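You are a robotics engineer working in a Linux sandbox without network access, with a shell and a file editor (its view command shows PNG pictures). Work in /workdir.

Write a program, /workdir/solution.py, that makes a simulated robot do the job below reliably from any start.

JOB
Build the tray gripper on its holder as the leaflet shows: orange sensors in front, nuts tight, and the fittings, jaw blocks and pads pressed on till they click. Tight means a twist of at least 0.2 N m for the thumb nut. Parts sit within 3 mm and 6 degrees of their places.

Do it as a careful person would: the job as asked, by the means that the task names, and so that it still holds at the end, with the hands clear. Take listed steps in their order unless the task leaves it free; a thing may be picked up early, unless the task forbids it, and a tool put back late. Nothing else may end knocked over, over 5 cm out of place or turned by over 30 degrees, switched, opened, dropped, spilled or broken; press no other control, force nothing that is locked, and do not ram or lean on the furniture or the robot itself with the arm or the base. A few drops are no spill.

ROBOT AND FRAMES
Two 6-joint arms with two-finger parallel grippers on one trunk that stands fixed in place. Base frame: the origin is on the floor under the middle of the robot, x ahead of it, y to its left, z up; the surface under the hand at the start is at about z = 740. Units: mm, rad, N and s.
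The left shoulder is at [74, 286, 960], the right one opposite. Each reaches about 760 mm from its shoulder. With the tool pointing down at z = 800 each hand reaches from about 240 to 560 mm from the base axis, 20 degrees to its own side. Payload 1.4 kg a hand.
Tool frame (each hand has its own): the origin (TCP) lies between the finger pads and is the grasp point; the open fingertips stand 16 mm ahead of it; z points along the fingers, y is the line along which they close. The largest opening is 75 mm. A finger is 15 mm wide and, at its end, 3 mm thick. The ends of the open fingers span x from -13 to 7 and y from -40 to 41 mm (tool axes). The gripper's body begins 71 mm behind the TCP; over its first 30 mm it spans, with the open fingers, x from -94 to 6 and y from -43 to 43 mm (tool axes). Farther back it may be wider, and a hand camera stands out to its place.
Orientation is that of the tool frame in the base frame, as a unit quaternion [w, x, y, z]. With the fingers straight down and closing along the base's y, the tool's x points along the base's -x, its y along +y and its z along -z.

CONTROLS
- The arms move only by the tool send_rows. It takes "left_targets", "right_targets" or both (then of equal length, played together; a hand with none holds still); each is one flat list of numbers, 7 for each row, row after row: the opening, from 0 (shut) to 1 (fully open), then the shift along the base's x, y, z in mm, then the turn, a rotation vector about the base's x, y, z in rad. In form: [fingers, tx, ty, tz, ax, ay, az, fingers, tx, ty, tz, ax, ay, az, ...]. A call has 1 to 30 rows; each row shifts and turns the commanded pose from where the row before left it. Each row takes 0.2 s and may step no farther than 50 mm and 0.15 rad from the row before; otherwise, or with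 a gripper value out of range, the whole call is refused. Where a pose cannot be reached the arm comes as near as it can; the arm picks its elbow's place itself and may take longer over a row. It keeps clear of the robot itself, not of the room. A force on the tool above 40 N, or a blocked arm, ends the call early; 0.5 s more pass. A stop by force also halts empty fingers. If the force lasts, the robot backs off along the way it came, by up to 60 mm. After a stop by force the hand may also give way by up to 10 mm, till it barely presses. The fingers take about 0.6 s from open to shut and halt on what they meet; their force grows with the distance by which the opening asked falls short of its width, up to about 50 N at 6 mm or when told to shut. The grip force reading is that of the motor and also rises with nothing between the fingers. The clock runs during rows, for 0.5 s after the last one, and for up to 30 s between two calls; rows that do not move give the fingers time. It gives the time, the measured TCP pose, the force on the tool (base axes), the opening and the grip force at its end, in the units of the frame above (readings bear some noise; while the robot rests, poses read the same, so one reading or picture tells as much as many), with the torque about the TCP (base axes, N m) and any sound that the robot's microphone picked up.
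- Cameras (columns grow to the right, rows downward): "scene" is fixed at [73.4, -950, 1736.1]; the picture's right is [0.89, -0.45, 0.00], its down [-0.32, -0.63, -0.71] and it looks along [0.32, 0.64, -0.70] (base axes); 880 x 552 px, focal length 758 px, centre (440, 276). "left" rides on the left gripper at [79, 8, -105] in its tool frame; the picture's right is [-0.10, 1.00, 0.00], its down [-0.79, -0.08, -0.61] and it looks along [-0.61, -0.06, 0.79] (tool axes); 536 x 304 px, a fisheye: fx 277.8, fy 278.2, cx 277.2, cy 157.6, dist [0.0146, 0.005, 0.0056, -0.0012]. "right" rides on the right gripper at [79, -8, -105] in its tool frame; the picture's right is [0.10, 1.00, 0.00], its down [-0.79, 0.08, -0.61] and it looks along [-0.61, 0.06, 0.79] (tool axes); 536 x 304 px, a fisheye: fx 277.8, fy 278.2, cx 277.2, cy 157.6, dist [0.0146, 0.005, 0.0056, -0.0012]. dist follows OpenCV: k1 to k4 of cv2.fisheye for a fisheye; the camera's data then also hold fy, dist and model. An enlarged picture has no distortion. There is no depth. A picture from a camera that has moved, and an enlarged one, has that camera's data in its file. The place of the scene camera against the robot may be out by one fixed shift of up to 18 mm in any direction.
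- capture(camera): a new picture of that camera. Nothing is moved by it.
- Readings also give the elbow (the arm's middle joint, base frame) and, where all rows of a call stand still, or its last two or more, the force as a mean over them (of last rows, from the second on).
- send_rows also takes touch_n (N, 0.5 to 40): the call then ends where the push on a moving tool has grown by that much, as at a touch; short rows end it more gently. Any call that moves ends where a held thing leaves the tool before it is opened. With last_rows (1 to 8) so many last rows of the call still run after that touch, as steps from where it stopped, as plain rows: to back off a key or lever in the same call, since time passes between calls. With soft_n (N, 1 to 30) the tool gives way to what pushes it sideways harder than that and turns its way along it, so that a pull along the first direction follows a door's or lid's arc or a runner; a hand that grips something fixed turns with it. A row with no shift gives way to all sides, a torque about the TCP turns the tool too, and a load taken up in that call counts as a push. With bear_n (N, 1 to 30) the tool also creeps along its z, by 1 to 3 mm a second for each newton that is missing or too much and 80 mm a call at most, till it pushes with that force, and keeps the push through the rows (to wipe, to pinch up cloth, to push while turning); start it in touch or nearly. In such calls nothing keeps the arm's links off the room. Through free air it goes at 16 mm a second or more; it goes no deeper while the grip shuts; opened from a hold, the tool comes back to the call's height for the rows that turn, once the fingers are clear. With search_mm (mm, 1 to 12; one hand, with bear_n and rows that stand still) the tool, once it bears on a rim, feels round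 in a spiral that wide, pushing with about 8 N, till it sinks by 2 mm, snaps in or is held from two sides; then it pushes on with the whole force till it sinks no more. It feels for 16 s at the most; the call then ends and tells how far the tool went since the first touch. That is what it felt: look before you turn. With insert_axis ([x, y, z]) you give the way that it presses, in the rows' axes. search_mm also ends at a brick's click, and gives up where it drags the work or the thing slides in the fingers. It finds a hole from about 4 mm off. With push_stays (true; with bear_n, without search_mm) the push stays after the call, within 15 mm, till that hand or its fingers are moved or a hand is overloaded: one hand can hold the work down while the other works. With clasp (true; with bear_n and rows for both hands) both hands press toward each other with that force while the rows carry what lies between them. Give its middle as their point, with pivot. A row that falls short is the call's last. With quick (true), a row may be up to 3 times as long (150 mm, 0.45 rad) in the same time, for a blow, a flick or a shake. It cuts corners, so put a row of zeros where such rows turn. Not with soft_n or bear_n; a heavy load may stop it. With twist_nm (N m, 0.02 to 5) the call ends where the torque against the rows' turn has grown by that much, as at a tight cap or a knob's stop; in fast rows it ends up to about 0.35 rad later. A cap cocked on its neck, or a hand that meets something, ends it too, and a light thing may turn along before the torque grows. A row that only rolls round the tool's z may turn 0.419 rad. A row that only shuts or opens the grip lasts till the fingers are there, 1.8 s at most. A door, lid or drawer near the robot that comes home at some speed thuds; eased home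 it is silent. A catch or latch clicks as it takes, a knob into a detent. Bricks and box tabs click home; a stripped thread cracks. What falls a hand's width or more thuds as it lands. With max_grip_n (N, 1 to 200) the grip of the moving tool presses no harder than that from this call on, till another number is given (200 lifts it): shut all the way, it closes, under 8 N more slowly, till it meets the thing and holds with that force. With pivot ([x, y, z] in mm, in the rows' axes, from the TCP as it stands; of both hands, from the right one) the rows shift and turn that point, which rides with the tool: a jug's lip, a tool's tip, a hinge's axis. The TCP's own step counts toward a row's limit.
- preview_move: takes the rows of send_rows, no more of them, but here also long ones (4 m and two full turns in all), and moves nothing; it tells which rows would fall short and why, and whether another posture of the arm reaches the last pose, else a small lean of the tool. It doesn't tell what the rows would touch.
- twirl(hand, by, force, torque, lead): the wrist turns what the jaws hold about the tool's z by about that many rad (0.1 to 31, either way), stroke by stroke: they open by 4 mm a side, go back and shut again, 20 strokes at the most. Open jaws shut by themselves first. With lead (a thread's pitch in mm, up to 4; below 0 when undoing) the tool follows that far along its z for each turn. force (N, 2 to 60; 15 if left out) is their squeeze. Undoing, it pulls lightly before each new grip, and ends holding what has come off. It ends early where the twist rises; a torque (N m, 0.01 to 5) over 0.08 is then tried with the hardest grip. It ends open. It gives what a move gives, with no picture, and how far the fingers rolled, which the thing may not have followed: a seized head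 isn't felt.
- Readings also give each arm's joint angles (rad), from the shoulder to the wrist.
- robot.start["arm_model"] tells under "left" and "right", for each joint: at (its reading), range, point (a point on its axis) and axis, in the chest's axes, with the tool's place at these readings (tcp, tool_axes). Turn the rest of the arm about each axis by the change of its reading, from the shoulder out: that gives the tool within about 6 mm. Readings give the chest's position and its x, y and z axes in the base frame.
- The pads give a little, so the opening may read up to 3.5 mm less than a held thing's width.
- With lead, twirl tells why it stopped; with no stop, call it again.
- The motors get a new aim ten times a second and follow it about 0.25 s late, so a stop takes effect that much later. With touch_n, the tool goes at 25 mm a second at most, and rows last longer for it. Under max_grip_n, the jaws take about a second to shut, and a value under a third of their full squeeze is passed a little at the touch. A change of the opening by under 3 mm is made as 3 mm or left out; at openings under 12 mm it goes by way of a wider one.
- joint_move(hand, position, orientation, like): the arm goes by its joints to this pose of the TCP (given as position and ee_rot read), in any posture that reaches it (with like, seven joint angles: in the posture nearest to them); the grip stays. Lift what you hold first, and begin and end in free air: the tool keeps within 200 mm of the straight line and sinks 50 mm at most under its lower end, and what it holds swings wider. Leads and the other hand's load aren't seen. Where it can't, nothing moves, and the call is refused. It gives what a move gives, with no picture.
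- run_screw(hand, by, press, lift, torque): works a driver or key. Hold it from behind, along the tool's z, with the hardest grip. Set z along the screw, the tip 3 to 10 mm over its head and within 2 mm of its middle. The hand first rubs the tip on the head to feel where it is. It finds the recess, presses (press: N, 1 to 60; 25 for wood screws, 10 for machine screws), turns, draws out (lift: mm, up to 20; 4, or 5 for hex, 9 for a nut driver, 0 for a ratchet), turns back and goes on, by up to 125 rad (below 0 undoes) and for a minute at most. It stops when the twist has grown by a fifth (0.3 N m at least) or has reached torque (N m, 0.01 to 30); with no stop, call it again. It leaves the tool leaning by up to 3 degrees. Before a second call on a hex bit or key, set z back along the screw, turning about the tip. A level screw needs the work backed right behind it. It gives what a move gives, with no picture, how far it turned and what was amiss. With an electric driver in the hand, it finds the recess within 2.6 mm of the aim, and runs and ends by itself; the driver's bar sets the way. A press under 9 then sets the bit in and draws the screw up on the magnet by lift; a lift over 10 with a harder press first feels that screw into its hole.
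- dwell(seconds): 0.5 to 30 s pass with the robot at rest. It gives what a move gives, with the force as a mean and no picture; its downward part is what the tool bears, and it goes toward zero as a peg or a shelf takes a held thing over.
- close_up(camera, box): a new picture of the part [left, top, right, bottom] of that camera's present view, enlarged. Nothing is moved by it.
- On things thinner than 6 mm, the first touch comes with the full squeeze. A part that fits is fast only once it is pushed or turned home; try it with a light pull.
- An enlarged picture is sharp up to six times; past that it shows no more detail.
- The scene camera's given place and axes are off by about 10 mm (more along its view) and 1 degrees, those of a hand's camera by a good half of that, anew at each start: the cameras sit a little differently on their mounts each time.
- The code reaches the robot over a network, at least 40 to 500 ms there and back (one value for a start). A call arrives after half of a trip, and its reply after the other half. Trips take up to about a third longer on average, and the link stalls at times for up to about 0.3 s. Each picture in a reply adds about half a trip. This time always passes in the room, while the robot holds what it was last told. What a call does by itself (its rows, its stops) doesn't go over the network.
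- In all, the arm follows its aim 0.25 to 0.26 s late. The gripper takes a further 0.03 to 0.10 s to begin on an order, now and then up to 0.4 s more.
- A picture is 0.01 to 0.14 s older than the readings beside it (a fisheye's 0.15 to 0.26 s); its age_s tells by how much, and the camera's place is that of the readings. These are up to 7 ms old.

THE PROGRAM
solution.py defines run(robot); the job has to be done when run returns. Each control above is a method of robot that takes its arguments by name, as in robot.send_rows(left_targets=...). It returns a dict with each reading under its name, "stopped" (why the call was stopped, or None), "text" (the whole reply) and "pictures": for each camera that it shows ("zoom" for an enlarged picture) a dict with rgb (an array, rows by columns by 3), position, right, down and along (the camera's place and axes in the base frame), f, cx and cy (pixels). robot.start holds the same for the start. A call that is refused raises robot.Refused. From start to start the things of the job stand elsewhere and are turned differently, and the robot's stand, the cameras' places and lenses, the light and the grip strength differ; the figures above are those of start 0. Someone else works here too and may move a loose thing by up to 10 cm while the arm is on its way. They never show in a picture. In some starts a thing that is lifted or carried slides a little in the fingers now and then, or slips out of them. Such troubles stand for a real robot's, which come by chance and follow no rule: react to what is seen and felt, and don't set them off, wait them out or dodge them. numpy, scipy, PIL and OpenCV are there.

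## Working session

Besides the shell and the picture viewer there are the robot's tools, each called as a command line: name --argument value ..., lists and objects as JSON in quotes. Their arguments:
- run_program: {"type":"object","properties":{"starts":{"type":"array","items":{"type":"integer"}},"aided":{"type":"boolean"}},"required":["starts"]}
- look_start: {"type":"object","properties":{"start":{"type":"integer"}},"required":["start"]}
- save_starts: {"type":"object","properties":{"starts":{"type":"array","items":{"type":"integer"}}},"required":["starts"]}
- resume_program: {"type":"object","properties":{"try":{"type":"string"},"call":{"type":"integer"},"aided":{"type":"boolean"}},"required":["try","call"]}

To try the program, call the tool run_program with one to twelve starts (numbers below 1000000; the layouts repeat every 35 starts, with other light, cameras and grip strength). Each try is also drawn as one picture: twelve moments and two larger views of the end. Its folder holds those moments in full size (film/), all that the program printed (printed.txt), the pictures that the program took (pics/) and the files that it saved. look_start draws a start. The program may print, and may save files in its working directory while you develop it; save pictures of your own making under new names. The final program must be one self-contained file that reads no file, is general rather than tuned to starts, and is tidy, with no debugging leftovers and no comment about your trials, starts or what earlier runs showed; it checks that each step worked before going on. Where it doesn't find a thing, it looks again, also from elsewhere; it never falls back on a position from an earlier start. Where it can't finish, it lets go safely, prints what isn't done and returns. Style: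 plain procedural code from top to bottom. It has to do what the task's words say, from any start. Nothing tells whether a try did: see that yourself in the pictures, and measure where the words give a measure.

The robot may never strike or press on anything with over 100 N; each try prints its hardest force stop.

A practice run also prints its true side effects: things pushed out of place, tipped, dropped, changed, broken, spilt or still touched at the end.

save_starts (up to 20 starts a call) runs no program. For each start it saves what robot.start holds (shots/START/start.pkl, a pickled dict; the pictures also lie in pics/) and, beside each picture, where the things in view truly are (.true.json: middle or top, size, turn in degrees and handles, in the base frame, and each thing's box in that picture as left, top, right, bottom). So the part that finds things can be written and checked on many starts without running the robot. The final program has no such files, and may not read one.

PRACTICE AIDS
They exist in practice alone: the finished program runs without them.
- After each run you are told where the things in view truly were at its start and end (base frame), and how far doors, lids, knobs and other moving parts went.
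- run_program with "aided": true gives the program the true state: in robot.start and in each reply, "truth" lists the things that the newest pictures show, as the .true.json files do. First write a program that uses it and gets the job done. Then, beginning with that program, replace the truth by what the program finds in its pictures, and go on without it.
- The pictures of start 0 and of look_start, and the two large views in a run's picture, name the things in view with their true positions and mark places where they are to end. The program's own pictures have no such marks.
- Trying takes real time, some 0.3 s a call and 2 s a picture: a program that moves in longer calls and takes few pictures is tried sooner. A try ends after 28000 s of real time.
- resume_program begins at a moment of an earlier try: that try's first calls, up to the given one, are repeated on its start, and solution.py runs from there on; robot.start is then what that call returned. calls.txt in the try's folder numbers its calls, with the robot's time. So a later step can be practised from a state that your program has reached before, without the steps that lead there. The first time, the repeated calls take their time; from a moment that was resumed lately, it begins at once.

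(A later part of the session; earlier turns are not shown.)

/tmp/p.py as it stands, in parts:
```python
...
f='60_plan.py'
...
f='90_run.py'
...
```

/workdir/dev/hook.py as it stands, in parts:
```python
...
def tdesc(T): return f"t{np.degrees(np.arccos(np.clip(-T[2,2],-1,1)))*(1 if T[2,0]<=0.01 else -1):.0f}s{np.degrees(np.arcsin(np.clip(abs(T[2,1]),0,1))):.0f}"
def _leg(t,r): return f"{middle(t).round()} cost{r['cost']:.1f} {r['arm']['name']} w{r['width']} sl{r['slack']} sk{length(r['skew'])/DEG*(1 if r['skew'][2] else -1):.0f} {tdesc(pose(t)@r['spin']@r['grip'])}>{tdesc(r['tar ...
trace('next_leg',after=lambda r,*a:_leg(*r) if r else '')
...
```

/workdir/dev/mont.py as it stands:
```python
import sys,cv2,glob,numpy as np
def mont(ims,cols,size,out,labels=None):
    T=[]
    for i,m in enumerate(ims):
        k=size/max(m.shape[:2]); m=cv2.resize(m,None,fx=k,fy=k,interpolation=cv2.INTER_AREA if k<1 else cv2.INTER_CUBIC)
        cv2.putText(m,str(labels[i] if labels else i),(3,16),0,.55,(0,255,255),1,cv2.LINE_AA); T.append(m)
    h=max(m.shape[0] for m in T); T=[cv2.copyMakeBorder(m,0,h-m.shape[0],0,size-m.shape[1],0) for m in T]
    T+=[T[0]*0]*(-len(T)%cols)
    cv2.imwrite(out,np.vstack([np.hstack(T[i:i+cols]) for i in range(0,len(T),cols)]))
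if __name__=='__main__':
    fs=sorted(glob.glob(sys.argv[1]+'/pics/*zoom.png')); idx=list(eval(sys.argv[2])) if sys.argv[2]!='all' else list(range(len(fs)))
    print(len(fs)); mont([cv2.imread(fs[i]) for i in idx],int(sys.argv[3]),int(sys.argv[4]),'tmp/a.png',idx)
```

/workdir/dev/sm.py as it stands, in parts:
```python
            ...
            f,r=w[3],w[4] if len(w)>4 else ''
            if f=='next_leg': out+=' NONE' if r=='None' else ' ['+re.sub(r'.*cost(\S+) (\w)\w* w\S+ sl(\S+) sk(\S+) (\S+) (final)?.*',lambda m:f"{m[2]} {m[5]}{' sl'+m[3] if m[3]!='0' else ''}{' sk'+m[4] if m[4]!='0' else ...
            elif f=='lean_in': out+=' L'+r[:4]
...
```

```bash
cd /workdir; python3 dev/sm.py 022 | sed 's/GO_AND_SEE/G/g; s/ @\[[^]]*\] y[-0-9.]* t[0-9.]*/ @/g; s/ [Lp]-\?[0-9][0-9.]*//g; s/<snap>//g' | cut -c1-520
```

```text
== 022_start10
survey 292.8 p 50  G - - - G G G -
dowel c67: [r t9s0>t9s0 sk-0] ***DROP FORGET(dowel c79) !travel(c79) !bring(c79) G G G !look_at_seat(c90) FORGET(dowel c90) @ NOTSEEN !install(c90) G FOUND FALLEN [r t23s6>t9s0 sk-0 LAY] [r t-27s0>t63s0 sk-0] FORGET(dowel c115) - !take(c115) G - - G FOUND [r t-27s0>t63s0 sk-0] @  225s
dowel c148: [r t9s0>t9s0 sk-0] ***DROP FORGET(dowel c157) !take(c157) G - - - G FOUND [r t27s0>t27s0 sk-0] !check_load(c178) @  151s
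adapter c198: [l t9s0>t9s0 sk-0] ***DROP FORGET(adapter c208) !take(c208) G FOUND [l t27s0>t27s0 sk-0] @  98s
head c236: [l t9s0>t9s0 sk-0] ***DROP FORGET(head c247) !travel(c247) !bring(c247) !install(c247) G FALLEN [r t23s7>t27s0 sk-0] @  152s
nut c278: [r t9s0>t9s0 sk-0] ***DROP FORGET(nut c290) !travel(c290) !bring(c290) !install(c290) G - - G - - G FALLEN [l t-35s22>t63s0 sk-0] @  155s
nut c326: [l t9s0>t9s0 sk-0] ***DROP FORGET(nut c337) !travel(c337) !bring(c337) !install(c337) G FALLEN [r t-18s12>t18s0 sk-0] @  106s
fitting c365: [r t9s0>t9s0 sk-0] ***DROP FORGET(fitting c375) !travel(c375) !bring(c375) !install(c375) G FOUND [r t27s0>t27s0 sk-0] FORGET(fitting c383) - !take(c384) G FOUND [r t-9s0>t-9s0 sk-0] !check_load(c401)  @  129s
fitting c417: [r t9s0>t9s0 sk-0] ***DROP FORGET(fitting c428) !travel(c428) !bring(c428) !install(c428) G FALLEN [l t39s19>t-54s0 sk-0] <thud> STOP(c444 row 24: the held thing left the tool [reset] {'heard': 'thud) <T : thud> FORGET(fitting c444) !travel(c444) !bring(c444) !install(c444) G FALLEN [l t-15s2>t72s0 sk-0] !bring(c465) !install(c465) PUT_AWAY [l t-18s0>t72s0 sk-0] !check_load(c483)  @  265s
jaw c501: [l t36s0>t-54s0 sk-0 LAY] ***DROP FORGET(jaw c511) !travel(c511) !set_down(c511) G FOUND [l t36s0>t-54s0 sk-0 LAY] [r t-54s0>t36s0 sk-0] STOP(c559 row 7: the force on the tool passed its limit at 43 N (the) @ PRESS_ON_TOP  @  203s
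jaw c574: [l t36s0>t-54s0 sk-0 LAY] ***DROP FORGET(jaw c586) !travel(c586) !set_down(c586) G FOUND [l t36s0>t-54s0 sk-0 LAY] [l t-27s0>t63s0 sk-0]  @  176s
buffer c635: [r t18s0>t17s0 sk-0] ***DROP FORGET(buffer c647) !travel(c647) !bring(c647) !install(c647) G FOUND [r t0s0>t1s0 sk-0] @  154s
buffer c699: [l t18s0>t17s0 sk-0] ***DROP FORGET(buffer c711) !travel(c711) !bring(c711) !install(c711) G FOUND [l t36s0>t-54s1 sk-0] STOP(c724 row 5: the held thing left the tool [reset] {'stops so far':) FORGET(buffer c724) !travel(c724) !bring(c724) !install(c724) G FOUND [l t31s15>t27s0 sk-0 LAY] [l t-27s0>t62s0 sk-0] @  155s
sensor c768: [r t9s0>t9s0 sk-0] ***DROP FORGET(sensor c780) !travel(c780) !bring(c780) !install(c780) G FOUND [r t45s15>t43s0 sk-0 LAY] [l t29s0>t-63s0 sk-0] @  122s
sensor c824: [r t18s0>t17s0 sk-0] ***DROP FORGET(sensor c836) !travel(c836) !bring(c836) !install(c836) G FALLEN [r t-19s14>t71s0 sk-0] !take(c843) [r t16s13>t7s0 sk-0 LAY] [l t20s0>t-72s1 sk-0] @  146s
plate c883: [r t18s1>t18s0 sk-0] ***DROP FORGET(plate c895) !travel(c895) !bring(c895) !install(c895) G G - - G - FALLEN [r t5s5>t27s0 sk-0] !take(c914) [r t5s5>t27s0 sk-0] !take(c916) [r t21s5>t45s0 sk-0] !take(c918) [r t29s24>t18s0 sk-0] !take(c929) [l t36s25>t27s0 sk-0] @  312s
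plate c964: [r t36s3>t35s0 sk-0] ***DROP FORGET(plate c977) !travel(c977) !bring(c977) !install(c977) G FOUND [l t18s0>t-72s1 sk-0] @  114s
pin c1004: [r t-10s0>t-18s15 sk-0] ***DROP FORGET(pin c1017) !travel(c1017) !bring(c1017) !install(c1017) G FALLEN [r t29s12>t27s0 sk-0 LAY] [r t-9s0>t-18s15 sk-0] !check_load(c1047) !check_load(c1049) @  142s
pin c1058: [r t-2s0>t44s44 sk-0] ***DROP FORGET(pin c1069) !travel(c1069) !bring(c1069) !install(c1069) G FOUND [l t45s0>t-25s0 sk-0 LAY] FORGET(pin c1077) - !take(c1078) G FOUND [r t-18s0>t52s0 sk-0 LAY] [l t-29s0>t-18s16 sk-0] FORGET(pin c1103) FALLEN !take(c1103) [l t-13s3>t-18s16 sk-0] FORGET(pin c1105) FALLEN !take(c1105) [l t-24s1>t-39s29 sk-0] FORGET(pin c1107) FALLEN !take(c1107) [l t-32s9>t-39s29 sk-0] !check_load(c1117) @ PRESS_ON_TOP @  246s
pad c1306: [r t36s0>t36s1 sk-0] ***DROP FORGET(pad c1318) !travel(c1318) !bring(c1318) !install(c1318) G FALLEN [r t18s1>t18s0 sl1.5 sk45 LAY] [l t18s0>t18s1 sk-0]  @  252s
 missing [] 4116.3s
== 022_start12
survey 218.3 p 41  G G - G FORGET(buffer c57)
dowel c58: [r t9s0>t9s0 sk-0] ***DROP FORGET(dowel c71) !travel(c71) !bring(c71) G G @  39s
adapter c173: [l t9s0>t9s0 sk-0] ***DROP FORGET(adapter c184) !travel(c184) !bring(c184) !install(c184) G FOUND [l t27s0>t27s0 sk-0] @  133s
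head c214: [l t9s0>t9s0 sk-0] ***DROP FORGET(head c225) !travel(c225) !bring(c225) !install(c225) G FOUND [l t27s0>t27s0 sk-0] FEEL @  143s
nut c256: [r t9s0>t9s0 sk-0] ***DROP FORGET(nut c270) !travel(c270) !bring(c270) G G G !look_at_seat(c280) FORGET(nut c280) @ NOTSEEN !install(c280) G FOUND [l t18s0>t18s0 sk-0] @  182s
nut c323: [l t9s0>t9s0 sk-0] ***DROP FORGET(nut c334) !travel(c334) !bring(c334) !install(c334) G FOUND [r t18s0>t18s0 sk-0] @  104s
fitting c367: [r t9s0>t9s0 sk-0] ***DROP FORGET(fitting c378) !travel(c378) !bring(c378) !install(c378) G FALLEN [r t29s14>t-63s0 sk-0]  @  169s
fitting c420: [r t8s0>t9s0 sk-0] ***DROP FORGET(fitting c429) !take(c429) G FALLEN [r t26s0>t27s0 sk-0]  @  151s
jaw c462: [l t36s0>t-54s0 sk-0 LAY] ***DROP FORGET(jaw c474) !take(c474) G FOUND [l t36s0>t-54s0 sk-0 LAY] [r t-45s0>t45s0 sk-0] STOP(c524 row 7: the force on the tool passed its limit at 45 N (the) @ PRESS_ON_TOP  @  226s
jaw c536: [l t9s0>t9s0 sk-0 LAY] ***DROP FORGET(jaw c548) !travel(c548) !set_down(c548) G FOUND [l t9s0>t90s90 sk-0]  @  131s
buffer c580: [r t18s0>t17s0 sk-0] ***DROP FORGET(buffer c592) !travel(c592) !bring(c592) !install(c592) G FOUND [l t45s0>t45s0 sk-0 LAY] FORGET(buffer c601) - !take(c602) G FOUND [l t45s0>t45s0 sk-0 LAY] [r t-27s0>t62s0 sk-0] @  177s
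buffer c645: [r t27s0>t27s1 sk-0] ***DROP FORGET(buffer c656) !travel(c656) !bring(c656) !install(c656) G FOUND [r t27s0>t27s1 sk-0] @  97s
sensor c683: [r t9s0>t9s0 sk-0] ***DROP FORGET(sensor c694) !travel(c694) !bring(c694) !install(c694) G FALLEN [r t28s7>t-62s0 sk-0] @  109s
sensor c721: [r t18s0>t18s1 sk-0] ***DROP FORGET(sensor c731) !travel(c731) !bring(c731) !install(c731) G FALLEN [r t-9s0>t-10s0 sk-0] @ PRESS_ON_TOP @  149s
plate c774: [r t18s1>t18s0 sk-0] ***DROP FORGET(plate c786) !travel(c786) !bring(c786) !install(c786) G FALLEN [r t-81s75>t-54s0 sk-0] FORGET(plate c796) - !take(c796) G - G G G [r t18s2>t18s0 sk-0] @  272s
plate c844: G - - G FALLEN [l t-38s6>t27s0 sl0.5 sk-12] ***DROP FORGET(plate c873) !travel(c873) !bring(c873) !install(c873) G FALLEN [l t36s2>t-45s0 sk-0] @  274s
pin c903: [r t-18s15>t-9s0 sk-0] ***DROP FORGET(pin c914) !take(c914) G FALLEN [r t-16s1>t-9s0 sk-0] !check_load(c931) G @  148s
pin c949: [r t-2s0>t45s45 sk-0] ***DROP FORGET(pin c961) !travel(c961) !bring(c961) !install(c961) G FALLEN [r t4s4>t0s0 sk-0 LAY] [r t0s0>t45s45 sk-0] !check_load(c995) @  185s
pad c1008: [r t18s0>t18s0 sk-0] ***DROP FORGET(pad c1019) !travel(c1019) !bring(c1019) !install(c1019) G FOUND [r t18s0>t18s0 sk-0]  @  176s
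pad c1063: [r t36s0>t36s2 sk-0] ***DROP FORGET(pad c1074) !travel(c1074) !bring(c1074) !install(c1074) G FALLEN [r t37s1>t36s2 sk-0] !find_mouth(c1130)  @  252s
 missing [] 3620.2s
== 022_start14
survey 78.2 p 30 
dowel c40: [r t18s0>t18s0 sk-0] ***DROP FORGET(dowel c53) !travel(c53) !bring(c53) !install(c53) G - - - - G - - - - G FOUND [r t0s0>t0s0 sl0.5 sk15 LAY] [r t-27s0>t63s0 sk-0] FORGET(dowel c89) FALLEN !take(c89) [r t4s4>t0s0 sk-0 LAY] [r t-27s0>t63s0 sk-0] @  269s
dowel c145: [r t45s0>t45s0 sk-0] ***DROP FORGET(dowel c156) !travel(c156) !bring(c156) !install(c156) G - - G - G - - G - NONE FAILED 110s
adapter c175: [l t45s0>t45s0 sk-0] FORGET(adapter c178) FALLEN !take(c178) [l t45s0>t45s0 sk-0] ***DROP FORGET(adapter c189) !travel(c189) !bring(c189) !install(c189) G FOUND [l t45s0>t45s0 sk-0] @  142s
head c215: [r t27s0>t27s0 sk-0] ***DROP FORGET(head c228) !travel(c228) !bring(c228) !install(c228) G FALLEN [l t18s0>t-72s0 sk-0 LAY] [l t54s0>t-36s0 sk-0 LAY] FORGET(head c253) - !take(c253) G FORGET(nut c255) FALLEN [l t18s0>t18s0 sk-0 LAY] !take(c262) [l t45s1>t45s0 sk-0] @  282s
nut c285: G FALLEN [r t27s26>t45s0 sk-0] ***DROP FORGET(nut c303) !travel(c303) !bring(c303) !install(c303) G FALLEN [r t18s0>t18s0 sk-0] @  131s
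nut c330: [r t27s0>t27s0 sk-0] ***DROP FORGET(nut c341) !travel(c341) !bring(c341) !install(c341) G FOUND [r t-27s0>t51s0 sk-0 LAY] !check_load(c354) !take(c354) PUT_AWAY [l t-36s29>t81s0 sk-0] !take(c371) [l t-37s25>t63s0 sk-0] FORGET(nut c373) FOUND !take(c373) [l t-9s0>t81s0 sk-0] <thud> STOP(c383 row 9: the held thing left the tool [reset] {'heard': 'thud') <T : thud> FORGET(nut c383) !travel(c383) !bring(c383) !install(c383) G <thud, thud> <T : thud, thud> - G - G - - G NONE FAILED 200s
fitting c395: [r t18s0>t18s0 sk-0] ***DROP FORGET(fitting c407) !travel(c407) !bring(c407) !install(c407) G FORGET(buffer c409) FOUND FALLEN [r t22s22>t9s0 sk-0 LAY] [r t36s0>t-54s0 sk-0] !check_load(c439)  @  198s
fitting c457: [r t18s0>t18s0 sk-0] ***DROP FORGET(fitting c467) !take(c467) G FALLEN [r t36s0>t36s0 sk-0] !check_load(c481) !check_load(c485)  @  191s
jaw c514: [l t45s0>t-45s0 sk-0 LAY] ***DROP FORGET(jaw c528) !travel(c528) !set_down(c528) G FALLEN [l t45s7>t-36s0 sl0.5 sk-12 LAY] [r t-63s0>t27s0 sk-0] @ PRESS_ON_TOP  @  319s
jaw c598: [l t-20s18>t90s90 sl1 sk-24] ***DROP FORGET(jaw c610) !travel(c610) !bring(c610) !install(c610) G FOUND [l t48s10>t-36s0 sl0.5 sk-12 LAY] [r t-54s0>t36s0 sk-0]  @  224s
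buffer c660: [r t39s30>t27s0 sl2 sk-0 LAY] ***DROP FORGET(buffer c671) !travel(c671) !set_down(c671) G - G FOUND [r t-23s15>t-23s15 sk-0 LAY] FORGET(buffer c681) - !take(c681) G FALLEN [r t-21s12>t-23s15 sk-0 LAY] FORGET(buffer c688) - !take(c688) G FOUND [r t-23s15>t-23s15 sk-0 LAY] !check_load(c701) !take(c701) PUT_AWAY [r t0s0>t0s0 sk-0 LAY] [r t-27s0>t63s0 sk-0] @  261s
buffer c749: [r t36s0>t36s0 sk-0] ***DROP FORGET(buffer c760) !travel(c760) !bring(c760) !install(c760) G FOUND [r t36s0>t36s0 sk-0] @  96s
sensor c787: [r t9s0>t9s0 sk-0] ***DROP @  61s
sensor c811: [r t18s0>t18s0 sk-0] ***DROP FORGET(sensor c822) !travel(c822) !bring(c822) !install(c822) G FALLEN [r t36s0>t36s0 sk-0] @  134s
plate c854: [r t18s1>t18s0 sk-0] ***DROP FORGET(plate c865) !travel(c865) !bring(c865) !install(c865) G - - FALLEN [r t-7s0>t81s0 sk-0] FORGET(plate c876) - !take(c877) G FALLEN [l t89s89>t45s0 sk-0 LAY] STOP(c893 row 30: the held thing left the tool [reset]) FORGET(plate c893) !travel(c893) !set_down(c893) G FOUND [l t0s0>t0s0 sk-0 LAY] !take(c898) [r t27s0>t-63s0 sk-0] @  303s
plate c922: [r t36s2>t36s0 sk-0] ***DROP FORGET(plate c933) !travel(c933) !bring(c933) !install(c933) G - G G - G FALLEN [r t25s3>t45s0 sk-0 LAY] !set_down(c962) PUT_AWAY [l t47s0>t-63s0 sk-0] FORGET(plate c972) FALLEN !take(c972) [l t27s0>t-63s0 sk-0] @  319s
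pin c997: [r t-15s15>t0s0 sk-0] ***DROP FORGET(pin c1010) !travel(c1010) !bring(c1010) !install(c1010) G FOUND [r t45s0>t60s45 sk-0] !check_load(c1027) @  96s
pin c1037: [r t-1s0>t45s45 sk-0] !bring(c1046) !install(c1046) PUT_AWAY ***DROP FORGET(pin c1048) !travel(c1048) !set_down(c1048) G FOUND [r t0s0>t45s45 sk-0] !check_load(c1064) @  91s
pad c1076: [r t18s0>t18s3 sk-0] ***DROP FORGET(pad c1087) !travel(c1087) !bring(c1087) !install(c1087) G FOUND [r t45s0>t-45s0 sk-0 LAY] !take(c1093) [r t45s0>t-45s0 sk-0 LAY] [l t-27s0>t63s2 sk-0]  @  199s
pad c1146: [r t45s0>t45s0 sk-0] ***DROP FORGET(pad c1158) !travel(c1158) !bring(c1158) !install(c1158) G - G FOUND [r t18s0>t18s0 sl1 sk-0 LAY] [l t36s0>t36s0 sk-0] !find_mouth(c1234) FEEL !slide_in(c1243) !find_mouth(c1287) FEEL !slide_in(c1296) !find_mouth(c1339) FEEL !slide_in(c1348) !install(c1349) PUT_AWAY [l t36s0>t36s0 sk-0] !find_mouth(c1406) FEEL !slide_in(c1415) !find_mouth(c1454) FEEL !slide_in(c1463) !find_mouth(c1504) FEEL !slide_in(c1513) !install(c1514) PUT_AWAY [l t36s0>t36s0 sk-0] !find_mouth(c1571
 missing [] 6481.6s
== 022_start19
survey 171.0 p 45  G G - G - G FALLEN
dowel c61: [l t18s0>t18s0 sk-0] ***DROP FORGET(dowel c73) !travel(c73) !bring(c73) !install(c73) G FOUND [l t0s0>t0s0 sk-0 LAY] [l t-27s0>t63s0 sk-0] @  100s
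dowel c119: [r t45s0>t45s0 sk-0] ***DROP FORGET(dowel c130) !take(c130) G - - - - G FOUND [r t45s0>t45s0 sk-0] @  102s
adapter c164: [l t36s0>t36s0 sl1.5 sk45 LAY] !take(c174) [l t36s0>t36s0 sl1.5 sk45 LAY] FORGET(adapter c176) - !take(c176) G FOUND NONE NUDGE FORGET(adapter c187) G FOUND NONE NUDGE FORGET(adapter c199) G FALLEN NONE NUDGE FORGET(adapter c212) G FOUND NONE NUDGE FORGET(adapter c223) G FALLEN NONE NUDGE FORGET(adapter c235) G FOUND NONE NUDGE STOP(c241 row 10: the arm was blocked [reset] {'stops so far': 1}) !travel(c242) NONE NUDGE FORGET(adapter c249) G FOUND NONE NUDGE FORGET(adapter c260) G FOUND NONE NUDGE FORG
 missing [] 1205.8s
```

```bash
cd /workdir; sed -i "s/ sk{length(r\['skew'\])\/DEG\*(1 if r\['skew'\]\[2\] else -1):.0f}/ sk{length(r['skew'])\/DEG*(1 if r['skew'][2] else -1)+0:.0f}/" dev/hook.py; sed -i "s/if m\[4\]!='0'/if m[4] not in('0','-0')/" dev/sm.py; cat dev/lg.sh; W=190 dev/lg.sh 022_start19 164 200 | grep -v "fit " | cut -c1-190 | head -70
```

```text
#!/bin/bash
# dev/lg.sh RUN [from-call to-call]  : compact log
f=$(ls -d /workdir/runs/$1*|head -1)/log.txt
awk -v a=${2:-0} -v b=${3:-99999} '{c=substr($2,2)+0; if(c>=a&&c<=b)print}' $f | grep -v -E "TRUTH|EST |travel True|> travel|> plan|> settle" | sed 's/ \+/ /g; s/\[ /[/g' | cut -c1-${W:-240}
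 373.0 c164 PIC 77 r zoom f969
 373.2 c164 < look_at_seat True [0. 0. 0.5] yaw30.0 tilt0.2
 373.2 c164 < find_on_seat True [0. 0. 0.5] yaw-0.0 tilt0.2
 373.2 c164 < install True 
 373.2 c164 > make_fast dowel dowel
 373.2 c164 < make_fast True 
 373.2 c164 < fit_part True 
 373.2 c164 SNAP call 163
 373.2 c164 > fit_part adapter
 373.5 c164 > next_leg adapter arr
 374.8 c164 < next_leg tuple [699. 133. 745.] cost19.5 left w52 sl1.5 sk45 t36s0>t36s0 [434. 270. 740.] yaw-40.0 tilt0.0
 374.8 c164 > take adapter leg
 378.5 c165 send_ r n20 o18 [-207. -546.3 170.8] -> t266.5 [302.1, -386.3, 1013.3] F [-0.2, -1.1, 0.4] T [0.02, 0.02, -0.04] gap 18.2 0.1 
 381.8 c166 send_ l n15 o75 [336.3 -224.6 -222.1] -> t270.1 [607.0, 169.0, 782.1] F [-0.9, -0.1, 0.2] T [0.03, -0.01, -0.03] gap 74.9 0.0 
 383.3 c167 PIC 78 l zoom f785
 385.1 c168 send_ l n6 o75 [25.5 1.3 -33.4] -> t272.4 [633.1, 171.6, 748.7] F [0.3, 0.0, 0.5] T [0.0, 0.0, 0.01] gap 74.9 0.1 
 386.4 c169 PIC 79 l zoom f670
 388.0 c170 send_ l n2 o75 [2. -0.6 -1.7] -> t273.6 [636.6, 171.2, 748.2] F [-1.3, -0.2, 0.5] T [0.01, 0.02, 0.02] gap 74.9 0.0 
 388.9 c171 send_ l n2 o75 [-1.6 -0.2 -1.2] -> t274.6 [636.3, 170.2, 747.5] F [-1.2, 0.2, 1.4] T [-0.04, 0.01, -0.04] gap 74.9 0.1 
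 389.9 c172 send_ l n1 o0 [0. 0. 0.] -> t275.8 [637.5, 168.4, 748.2] F [-0.8, 0.2, 1.2] T [0.01, -0.04, -0.05] gap 0.0 43.2 
 390.7 c173 send_ l n1 o75 [0. 0. 0.] -> t276.9 [636.0, 169.0, 746.3] F [0.2, -0.4, 1.0] T [0.02, -0.02, -0.01] gap 74.9 0.1 
 392.1 c174 send_ l n5 o75 [-24.6 1. 33.8] -> t278.5 [609.5, 172.4, 777.7] F [0.6, 0.0, -0.3] T [-0.03, -0.01, 0.0] gap 74.9 0.0 
 392.1 c174 < take False 
 392.1 c174 > next_leg adapter arr
 393.4 c174 < next_leg tuple [700. 133. 744.] cost21.0 left w52 sl1.5 sk45 t36s0>t36s0 [434. 270. 740.] yaw-40.0 tilt0.0
 393.4 c174 > take adapter leg
 394.7 c175 send_ l n3 o75 [0.7 -1.1 3.4] -> t280.9 [610.1, 171.1, 781.6] F [-0.2, 0.2, 0.3] T [0.0, -0.02, 0.0] gap 74.9 0.1 
 396.4 c176 PIC 80 l zoom f784
 396.6 c176 > forget adapter
 396.6 c176 < forget None 
 396.7 c176 > find_fallen pic adapter list
 404.2 c176 < find_fallen False 
 404.2 c176 < take False 
 404.2 c176 > go_and_see arr list
 411.8 c177 send_ l n15 o75 [10.6 7.7 73.5] -> t292.5 [620.0, 178.1, 857.1] F [0.4, 0.4, -0.1] T [-0.01, 0.04, -0.01] gap 74.9 0.1 
 411.8 c177 < go_and_see left 
 413.1 c178 PIC 81 l fish
 414.9 c179 PIC 82 l zoom f958
 415.2 c179 < settle None [721.1 145.9 739.9] yaw128.9 tilt0.1 mid [721.1 145.9 744.9] n143 e0.81 c0.79 sc0.26
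 415.4 c179 > next_leg adapter arr
 416.4 c179 < next_leg None 
 416.4 c179 > nudge adapter
 420.5 c180 send_ l n1 o0 [0. 0. 0.] -> t297.2 [620.1, 179.1, 855.2] F [-0.3, 0.0, -1.0] T [0.04, -0.02, 0.01] gap 0.0 42.8 
 423.1 c181 send_ l n10 o0 [105.6 65.7 -98.2] -> t299.8 [728.0, 245.5, 761.0] F [1.2, 0.8, -0.5] T [0.03, 0.0, -0.03] gap 0.0 42.3 
 424.5 c182 PIC 83 l zoom f464
 426.1 c183 send_ l n4 o0 [-6.7 -0.6 -32.4] -> t301.6 [727.6, 244.3, 736.7] F [-4.8, 0.6, 11.4] T [-0.01, 0.0, -0.01] gap 0.0 42.3 
 426.8 c184 send_ l n2 o0 [-6.1 0.1 -6.5] -> t302.7 [725.4, 244.1, 735.8] F [-6.6, 1.1, 10.2] T [-0.03, -0.04, 0.0] gap 0.0 42.4 
 431.4 c185 send_ l n20 o0 [-36.7 -88.7 0. ] {'touch_n': 12} -> t307.3 [696.1, 153.6, 736.6] F [0.8, -0.2, 6.3] T [-0.02, -0.02, 0.02] gap 0.0 42.3 
 432.4 c186 send_ l n2 o0 [7.4 -1.8 0.8] -> t308.3 [701.0, 152.1, 736.6] F [-0.7, 0.5, 6.0] T [-0.02, -0.08, 0.02] gap 0.0 42.3 
 433.4 c187 send_ l n3 o0 [1.5 3.6 15. ] -> t309.5 [693.1, 156.8, 740.0] F [2.2, -0.9, 0.0] T [-0.03, -0.05, 0.03] gap 0.0 42.3 
 433.4 c187 > forget adapter
 433.4 c187 < forget None 
 433.4 c187 < nudge True 
 433.5 c187 > go_and_see arr list
 436.6 c188 send_ l n11 o75 [-138. 33.3 156.6] -> t312.6 [547.2, 191.1, 890.3] F [-0.9, 0.7, 0.5] T [0.01, 0.02, 0.01] gap 74.6 0.0 
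 437.6 c189 send_ l n3 o75 [9.2 -2. 8. ] -> t313.8 [556.1, 189.7, 899.2] F [0.1, 0.8, -0.5] T [-0.02, 0.0, 0.0] gap 74.6 0.0 
 437.6 c189 < go_and_see left 
 439.3 c190 PIC 84 l fish
 441.2 c191 PIC 85 l zoom f1301
 441.4 c191 < settle None [721.6 75.6 740.1] yaw105.2 tilt0.1 mid [721.6 75.6 745.1] n144 e0.81 c0.81 sc0.26
 441.7 c191 > next_leg adapter arr
 442.8 c191 < next_leg None 
 442.8 c191 > nudge adapter
 447.1 c192 send_ l n1 o0 [0. 0. 0.] -> t318.5 [556.9, 189.5, 900.5] F [-0.6, 0.6, -0.6] T [-0.01, -0.04, 0.05] gap 0.0 39.7 
 449.3 c193 send_ l n11 o0 [147.2 -28. -144.1] -> t321.3 [703.5, 162.0, 752.2] F [-1.1, 0.1, 0.2] T [0.02, 0.01, 0.02] gap 0.0 39.9 
 450.6 c194 PIC 86 l zoom f564
 451.5 c195 send_ l n2 o0 [3.3 -1.9 -10.9] -> t322.6 [707.9, 159.5, 743.5] F [0.3, 0.7, -0.2] T [0.03, 0.02, 0.02] gap 0.0 39.1 
 452.2 c196 send_ l n2 o0 [-2.1 0.8 -2. ] -> t323.5 [705.7, 159.6, 741.2] F [-0.1, 0.9, 0.2] T [-0.01, 0.03, 0.01] gap 0.0 40.1 
 454.5 c197 send_ l n8 o0 [0. -36. 0.] {'touch_n': 12} -> t325.7 [710.7, 126.2, 746.5] F [2.0, 0.4, 1.4] T [0.02, -0.03, -0.01] gap 0.0 40.1 
 455.9 c198 send_ l n2 o0 [5. 2.6 5.3] -> t326.7 [708.8, 127.3, 742.8] F [3.7, -0.5, -2.1] T [0.02, -0.01, 0.01] gap 0.0 39.8 
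```

```bash
cd /workdir; W=170 dev/lg.sh 022_start12 69 78 | head -50; echo ......; W=170 dev/lg.sh 022_start12 78 173 | grep -E "next_leg tuple|settle|find_fallen True|forget d|take |DROP|< set_down|< install|bring|check_load F" | grep -v "> take" | head -50
```

```text
 237.5 c69 PIC 44 r zoom f1001
 237.6 c69 fit dowel n26 e0.92 c1.00 s1.7 r7 [0.1 0.2 0.3] 1.5deg
 237.6 c69 < check_load True 
 237.6 c69 < take True 
 237.6 c69 > install right dowel
 237.6 c69 > bring right dowel
 240.4 c71 send_ r n8 o0 [-60.4 79.5 37.8] -> t170.4 [447.4, -13.3, 838.6] F [-1.5, -1.2, 0.2] T [0.0, 0.0, -0.01] gap 0.0 43.3 DROPPED 
 240.4 c71 > forget dowel
 240.4 c71 < forget None 
 240.5 c71 < travel False 
 240.5 c71 < bring None 
 241.2 c72 send_ r n1 o18 [0. 0. 0.] -> t171.7 [447.2, -13.0, 839.3] F [0.0, -0.7, -0.6] T [-0.01, -0.04, 0.02] gap 17.9 0.1 
 242.9 c73 send_ r n5 o18 [-5. -2.7 41.5] -> t173.6 [442.3, -14.5, 878.4] F [0.0, 0.3, -0.9] T [-0.02, 0.03, 0.04] gap 17.9 0.0 
 242.9 c73 > find_on_seat right dowel dowel
 242.9 c73 > look_at_seat right dowel dowel 3
 244.3 c74 PIC 45 r zoom f920
 244.4 c74 fit holder n165 e0.86 c0.98 s14.0 r8 [-2.1 2.2 1.5] 0.6deg
 244.4 c74 fit holder wobble n164 e0.87 c0.98 s2.0 r26 [-2.1 2.2 1.5] 0.6deg
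 244.5 c74 fit dowel n28 e0.82 c1.00 s0.4 r2 [0. -0.1 -0.1] 0.1deg
 244.5 c74 fit dowel n46 e0.20 c1.00 s10.6 r4 [-1. -0.6 -0.6] 2.8deg
 244.5 c74 fit dowel wide n28 e0.36 c1.00 s10.0 r15 [-2.5 -1.8 -6.6] 7.7deg
 246.4 c75 PIC 46 l zoom f1157
 246.4 c75 fit holder n288 e0.78 c0.87 s4.0 r10 [0.3 1.5 -2.7] 0.7deg
 246.5 c75 fit holder wobble n288 e0.79 c0.86 s2.0 r26 [0.3 1.5 -2.7] 0.7deg
 246.5 c75 fit stand n80 e0.66 c0.98 s11.4 r2 [-1.3 1.7 -1.2] 0.4deg
 246.5 c75 fit plate n77 e0.75 c1.00 s4.1 r2 [-0.9 -0.4 -0.1] 1.4deg
 246.6 c75 fit plate n105 e0.72 c1.00 s2.3 r2 [-0.3 -1.5 -0.4] 0.7deg
 246.6 c75 fit pad n51 e0.96 c1.00 s12.0 r2 [-0.8 0.2 -1.8] 0.4deg
 246.6 c75 fit dowel n44 e0.05 c0.20 s0.1 r2 [-0. -0. -0.] 0.1deg
 246.6 c75 fit dowel wide n28 e0.61 c1.00 s17.0 r11 [-0.3 0.4 -16.7] 0.7deg
 246.6 c75 > go_and_see arr list list
 250.1 c76 send_ r n16 o75 [42.4 9.9 9.5] -> t180.0 [484.3, -7.3, 889.6] F [-1.1, 0.1, -0.3] T [0.04, 0.01, -0.04] gap 74.8 0.1 
 250.1 c76 < go_and_see right 
 251.8 c77 PIC 47 r zoom f1384
 251.9 c77 fit holder n119 e0.93 c0.97 s32.6 r12 [-3.9 4.7 0.4] 1.2deg
 251.9 c77 fit holder wobble n116 e0.92 c0.97 s3.9 r37 [-3.9 4.7 0.5] 1.3deg
 252.0 c77 fit dowel n44 e0.16 c1.00 s14.6 r5 [1. -1. -0.6] 3.3deg
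 252.0 c77 fit dowel wide n40 e0.47 c0.80 s10.5 r21 [1.8 -2.4 -7.8] 6.8deg
 252.0 c77 fit dowel wide n28 e0.61 c0.80 s6.7 r25 [1.3 -1.9 -9.5] 6.2deg
 252.0 c77 > go_and_see arr list list
 255.4 c78 send_ r n22 o75 [-113.6 -0.2 -32.8] -> t186.5 [371.0, -5.3, 858.5] F [-0.2, -0.6, -0.5] T [0.0, 0.01, 0.0] gap 74.8 0.0 
 255.4 c78 < go_and_see right 
......
 257.4 c79 < install True 
 258.1 c79 < next_leg tuple [559. -18. 755.] cost3.2 right w8.0 sl0 sk-0 t27s0>t27s0 final
 269.1 c87 WILL DROP after 145 of 153
 272.3 c89 < take True 
 272.3 c89 > bring right dowel
 276.0 c91 send_ r n9 o0 [-113.7 35.7 36.2] -> t207.3 [444.6, 11.5, 834.7] F [0.1, 0.4, -0.4] T [0.0, -0.03, 0.0] gap 0.0 43.2 DROPPED 
 276.0 c91 > forget dowel
 276.0 c91 < bring None 
 302.0 c102 > forget dowel
 302.0 c102 < install False 
 321.3 c106 < find_fallen True [496. -23.4 744.2] yaw94.3 tilt89.2 mid [511.2 -22.1 744.5] on None
 323.2 c106 < next_leg tuple [511. -22. 744.] cost24.0 right w8.0 sl0 sk-0 t20s6>t18s0 [333.6 -85.3 744. ] yaw120.0 tilt90.0
 347.7 c118 < take True 
 362.0 c124 < set_down True 
 362.5 c124 < next_leg tuple [327. -72. 744.] cost8.2 right w8.0 sl0 sk-0 t-27s0>t63s0 final
 366.3 c126 > forget dowel
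 369.6 c126 < take False 
 394.0 c132 < find_fallen True [414.8 4.8 790.7] yaw-172.5 tilt105.0 mid [428. 11.4 786.7] on None
 396.3 c132 < next_leg tuple [428. 11. 787.] cost24.3 left w8.0 sl0 sk-0 t-6s5>t-18s0 [418.7 344.9 744. ] yaw-143.4 tilt90.0
 410.9 c136 > forget dowel
 414.4 c136 < find_fallen True [416.1 18.9 785.3] yaw87.3 tilt90.9 mid [431.4 18.5 785.1] on None
 414.4 c136 < take False 
 416.0 c136 < next_leg tuple [431. 19. 785.] cost23.2 left w8.0 sl0 sk-0 t-3s3>t0s0 [333.7 139.3 744. ] yaw-120.0 tilt90.0
 440.4 c145 < take True 
 458.1 c151 < set_down True 
 458.7 c151 < next_leg tuple [326. 125. 744.] cost8.1 left w8.0 sl0 sk-0 t-27s0>t63s0 final
 464.4 c153 > forget dowel
 467.9 c153 < take False 
 481.2 c156 < settle None [319.8 112.7 744. ] yaw-123.1 tilt90.0 mid [327.3 126. 744. ] n62 e0.77 c1.00 sc0.25
 482.9 c156 < next_leg tuple [327. 126. 744.] cost22.4 left w8.0 sl0 sk-0 t0s0>t0s0 [387.6 382.7 744. ] yaw-123.4 tilt90.0
 510.7 c167 < take True 
 537.1 c173 < set_down True 
 537.6 c173 < next_leg tuple [378. 397. 744.] cost9.7 left w8.0 sl0 sk-0 t-27s0>t63s0 final
 538.0 c173 < next_leg tuple [398. 238. 745.] cost2.5 left w52 sl0 sk-0 t9s0>t9s0 final
```

```bash
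cd /workdir; cat dev/ov.py; cat > dev/fg.py <<'EOF'
# pictures at which a part was forgotten inside take: python3 dev/fg.py RUN
import sys,glob,re,cv2
sys.path.insert(0,'/workdir/dev')
from mont import mont
ims=[];labs=[]
for d in sorted(glob.glob('/workdir/runs/'+sys.argv[1]+'*')):
    intake=False;fits=[]
    for l in open(d+'/log.txt'):
        w=l.split()
        if len(w)<4: continue
        if w[2]=='PIC': pic=int(w[3]);fits=[];fresh=True
        if w[2].startswith('send'): fresh=False
        if w[2]=='fit': fits.append(w)
        if w[2:4]==['>','take']: intake=True;kind=w[4]
        if w[2:4]==['<','take']: intake=False
        if intake and w[2:4]==['>','forget'] and fresh:
            print(len(ims),d[-7:],w[1],pic,kind,' | '.join(' '.join(f[4:]) for f in fits if f[3]==kind)[-250:]);ims.append(cv2.imread(d+'/ov/%03d.jpg'%pic));labs.append(f'{len(ims)-1} {kind}')
mont(ims[:24],6,300,'/workdir/tmp/a.png',labs)
EOF
python3 dev/fg.py 022
```

```text
# python3 dev/ov.py RUN "idx" cols size [raw]
import sys,cv2,glob,os
sys.path.insert(0,'/workdir/dev')
from mont import mont
run=glob.glob('/workdir/runs/'+sys.argv[1]+'*')[0]
fs={int(os.path.basename(f)[:3]):f for f in glob.glob(run+'/ov/*.jpg')}
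idx=sorted(fs) if sys.argv[2]=='all' else [i for i in eval(sys.argv[2]) if i in fs]
mont([cv2.imread(fs[i]) for i in idx],int(sys.argv[3]),int(sys.argv[4]),'/workdir/tmp/a.png',idx)
0 start10 c115 67 dowel n42 e0.62 c1.00 s1.2 r19 [-1.2 -1.7 -0.5] 0.6deg | wide n42 e0.57 c1.00 s1.0 r39 [-1.1 -1.4 1.5] 1.8deg | wide n42 e0.71 c1.00 s0.9 r34 [-0.7 -0.9 -2.6] 3.2deg
1 start10 c383 158 fitting n61 e0.87 c0.33 s2.2 r5 [-0.5 -0.6 -0.1] 0.2deg | wide n61 e0.87 c0.33 s0.2 r36 [-0. -0.7 -0.1] 1.4deg | wide n36 e0.61 c0.75 s4.3 r41 [ 2.5 0.8 -4.9] 13.9deg
2 start10 c1077 357 pin n86 e0.58 c0.68 s13.7 r6 [-1.6 -0.6 0.9] 0.4deg | wide n87 e0.49 c0.74 s4.2 r33 [-2.9 -8.1 -0.5] 0.7deg | wide n78 e0.64 c0.84 s4.3 r37 [-2.5 -6.1 -0.4] 3.7deg
3 start10 c1103 365 pin n93 e0.42 c0.92 s3.3 r18 [ 0.8 -2.2 -1.1] 1.7deg | wide n87 e0.51 c0.91 s1.9 r39 [ 0.8 -2.4 -1.6] 3.5deg | wide n78 e0.64 c1.00 s7.7 r35 [ 0.6 -3.5 -6.4] 15.5deg
4 start10 c1105 366 pin n91 e0.55 c0.71 s2.6 r6 [ 0.7 -0. -0.3] 1.5deg | wide n85 e0.62 c0.79 s0.9 r35 [ 1. 0.3 -1.6] 1.1deg | wide n77 e0.61 c1.00 s2.0 r30 [ 1.4 0.9 -4.2] 4.0deg
5 start10 c1107 367 pin n76 e0.55 c0.96 s7.9 r5 [-0.8 0.5 1.6] 1.8deg | wide n76 e0.55 c0.96 s1.9 r34 [-0.8 0.4 0.9] 5.7deg | wide n76 e0.63 c0.92 s0.5 r30 [-1. 0.4 0.8] 6.0deg
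6 start10 c1272 402 pad n90 e0.26 c0.71 s31.1 r20 [6.2 8.6 0.4] 4.6deg | wide n40 e0.25 c0.70 s19.3 r48 [12.9 11. 0. ] 9.6deg | wide n90 e0.13 c0.70 s14.1 r64 [11. 1.3 1.6] 25.4deg
7 start12 c126 64 dowel n42 e0.45 c1.00 s1.2 r17 [-0.1 2.1 -0.1] 0.6deg | wide n42 e0.48 c1.00 s0.4 r36 [-0.2 2.1 -0. ] 1.7deg | wide n42 e0.48 c1.00 s2.6 r31 [0.3 2.1 5.5] 2.2deg
8 start12 c136 70 dowel n30 e0.43 c1.00 s2.7 r10 [ 1.5 -0.3 -1.8] 1.8deg | n60 e0.43 c1.00 s6.4 r13 [ 1.2 0.2 -0.4] 8.0deg | wide n42 e0.31 c1.00 s5.6 r34 [ 6.5 1.6 -0.4] 8.6deg | wide n31 e0.74 c1.00 s12.6 r31 [ 0.6 7. -2.4] 28.3deg
9 start12 c153 75 dowel n42 e0.38 c1.00 s3.3 r19 [ 2.9 -1.9 -0.2] 2.1deg | wide n42 e0.48 c1.00 s1.5 r39 [ 2.8 -2.8 -0.8] 3.5deg | wide n42 e0.57 c1.00 s2.2 r34 [ 3.3 -2.2 3. ] 6.4deg
10 start12 c601 198 buffer n34 e0.56 c1.00 s9.6 r6 [-1.4 1.5 1.3] 0.7deg | wide n36 e0.75 c1.00 s1.4 r37 [-3.8 -1.3 -0.6] 2.1deg | wide n35 e0.74 c1.00 s3.2 r46 [-2.3 -1. -3.4] 12.3deg
11 start12 c796 260 plate 2 r4 [ 0.7 -0.9 -1.6] 0.3deg | wobble n47 e0.70 c1.00 s2.2 r15 [ 1. -0.7 -3.9] 0.5deg | n124 e0.60 c1.00 s9.2 r8 [-1.1 -0.4 -1.8] 0.3deg | wide n123 e0.63 c1.00 s3.7 r33 [ 1.5 -0.2 -2.6] 1.1deg | wide n123 e0.65 c1.00 s0.9 r57 [ 1.6 -0.1 -2.7] 1.1deg
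12 start14 c89 52 dowel n42 e0.40 c1.00 s2.0 r20 [-2.8 1.6 0.1] 0.3deg | wide n42 e0.38 c1.00 s2.4 r39 [-3. 1.1 -1.2] 5.3deg | wide n42 e0.57 c1.00 s4.9 r34 [-2.3 1. -7.5] 3.4deg
13 start14 c178 82 adapter n128 e0.08 c0.32 s7.1 r8 [-1.6 -0.2 -0.4] 0.2deg | wide n32 e0.44 c0.17 s20.1 r41 [-4.3 -2.1 1.3] 16.6deg
14 start14 c253 106 head n180 e0.66 c0.56 s2.8 r8 [ 1.1 1.7 -0.3] 0.7deg | wide n177 e0.69 c0.56 s0.3 r20 [ 1.3 1.7 -0.2] 0.8deg | wide n182 e0.66 c0.56 s0.3 r36 [ 1.2 1.7 -0.2] 0.8deg
15 start14 c373 148 nut n67 e0.07 c0.11 s1.8 r8 [ 1.2 -0.5 0.3] 0.3deg | wide n75 e0.28 c0.33 s21.3 r33 [ -0.8 -16.2 0.9] 9.5deg | wide n67 e0.27 c0.33 s18.7 r31 [-2.3 -7.7 10.4] 13.7deg
16 start14 c681 229 buffer n50 e0.64 c0.76 s5.5 r8 [-1.6 0.8 -0.7] 0.6deg | wide n47 e0.66 c0.82 s0.4 r34 [-1.6 0.8 -0.8] 0.9deg | wide n48 e0.65 c0.82 s0.5 r29 [-1.7 0.8 -1.1] 1.1deg
17 start14 c688 233 buffer n40 e0.62 c0.83 s5.3 r8 [-1.7 0.1 0.3] 0.8deg | wide n39 e0.64 c0.83 s0.3 r33 [-1.7 0.1 0.3] 0.8deg | wide n42 e0.64 c0.83 s0.4 r28 [-2.1 0. -0.6] 0.9deg
18 start14 c876 292 plate n23 e0.61 c1.00 s1.2 r5 [ 0.3 -0.1 -0.5] 0.4deg | wide n67 e0.49 c0.96 s3.9 r40 [-2. -2.8 -0.4] 7.7deg | wide n22 e1.00 c1.00 s1.3 r58 [ 0.3 -1.3 -4.4] 3.1deg
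19 start14 c972 330 plate n126 e0.22 c0.47 s3.2 r15 [-0.8 -2.9 0.3] 0.7deg | wide n119 e0.34 c1.00 s8.2 r33 [-6. -6.9 1.2] 8.0deg | wide n126 e0.24 c0.59 s11.4 r54 [-5.8 -8.4 -5.6] 13.9deg
20 start19 c176 80 adapter n131 e0.31 c0.09 s20.6 r5 [ 2.8 -1.6 0.7] 1.5deg | wide n136 e0.32 c0.16 s9.7 r23 [10.9 4.5 0.6] 5.8deg
```

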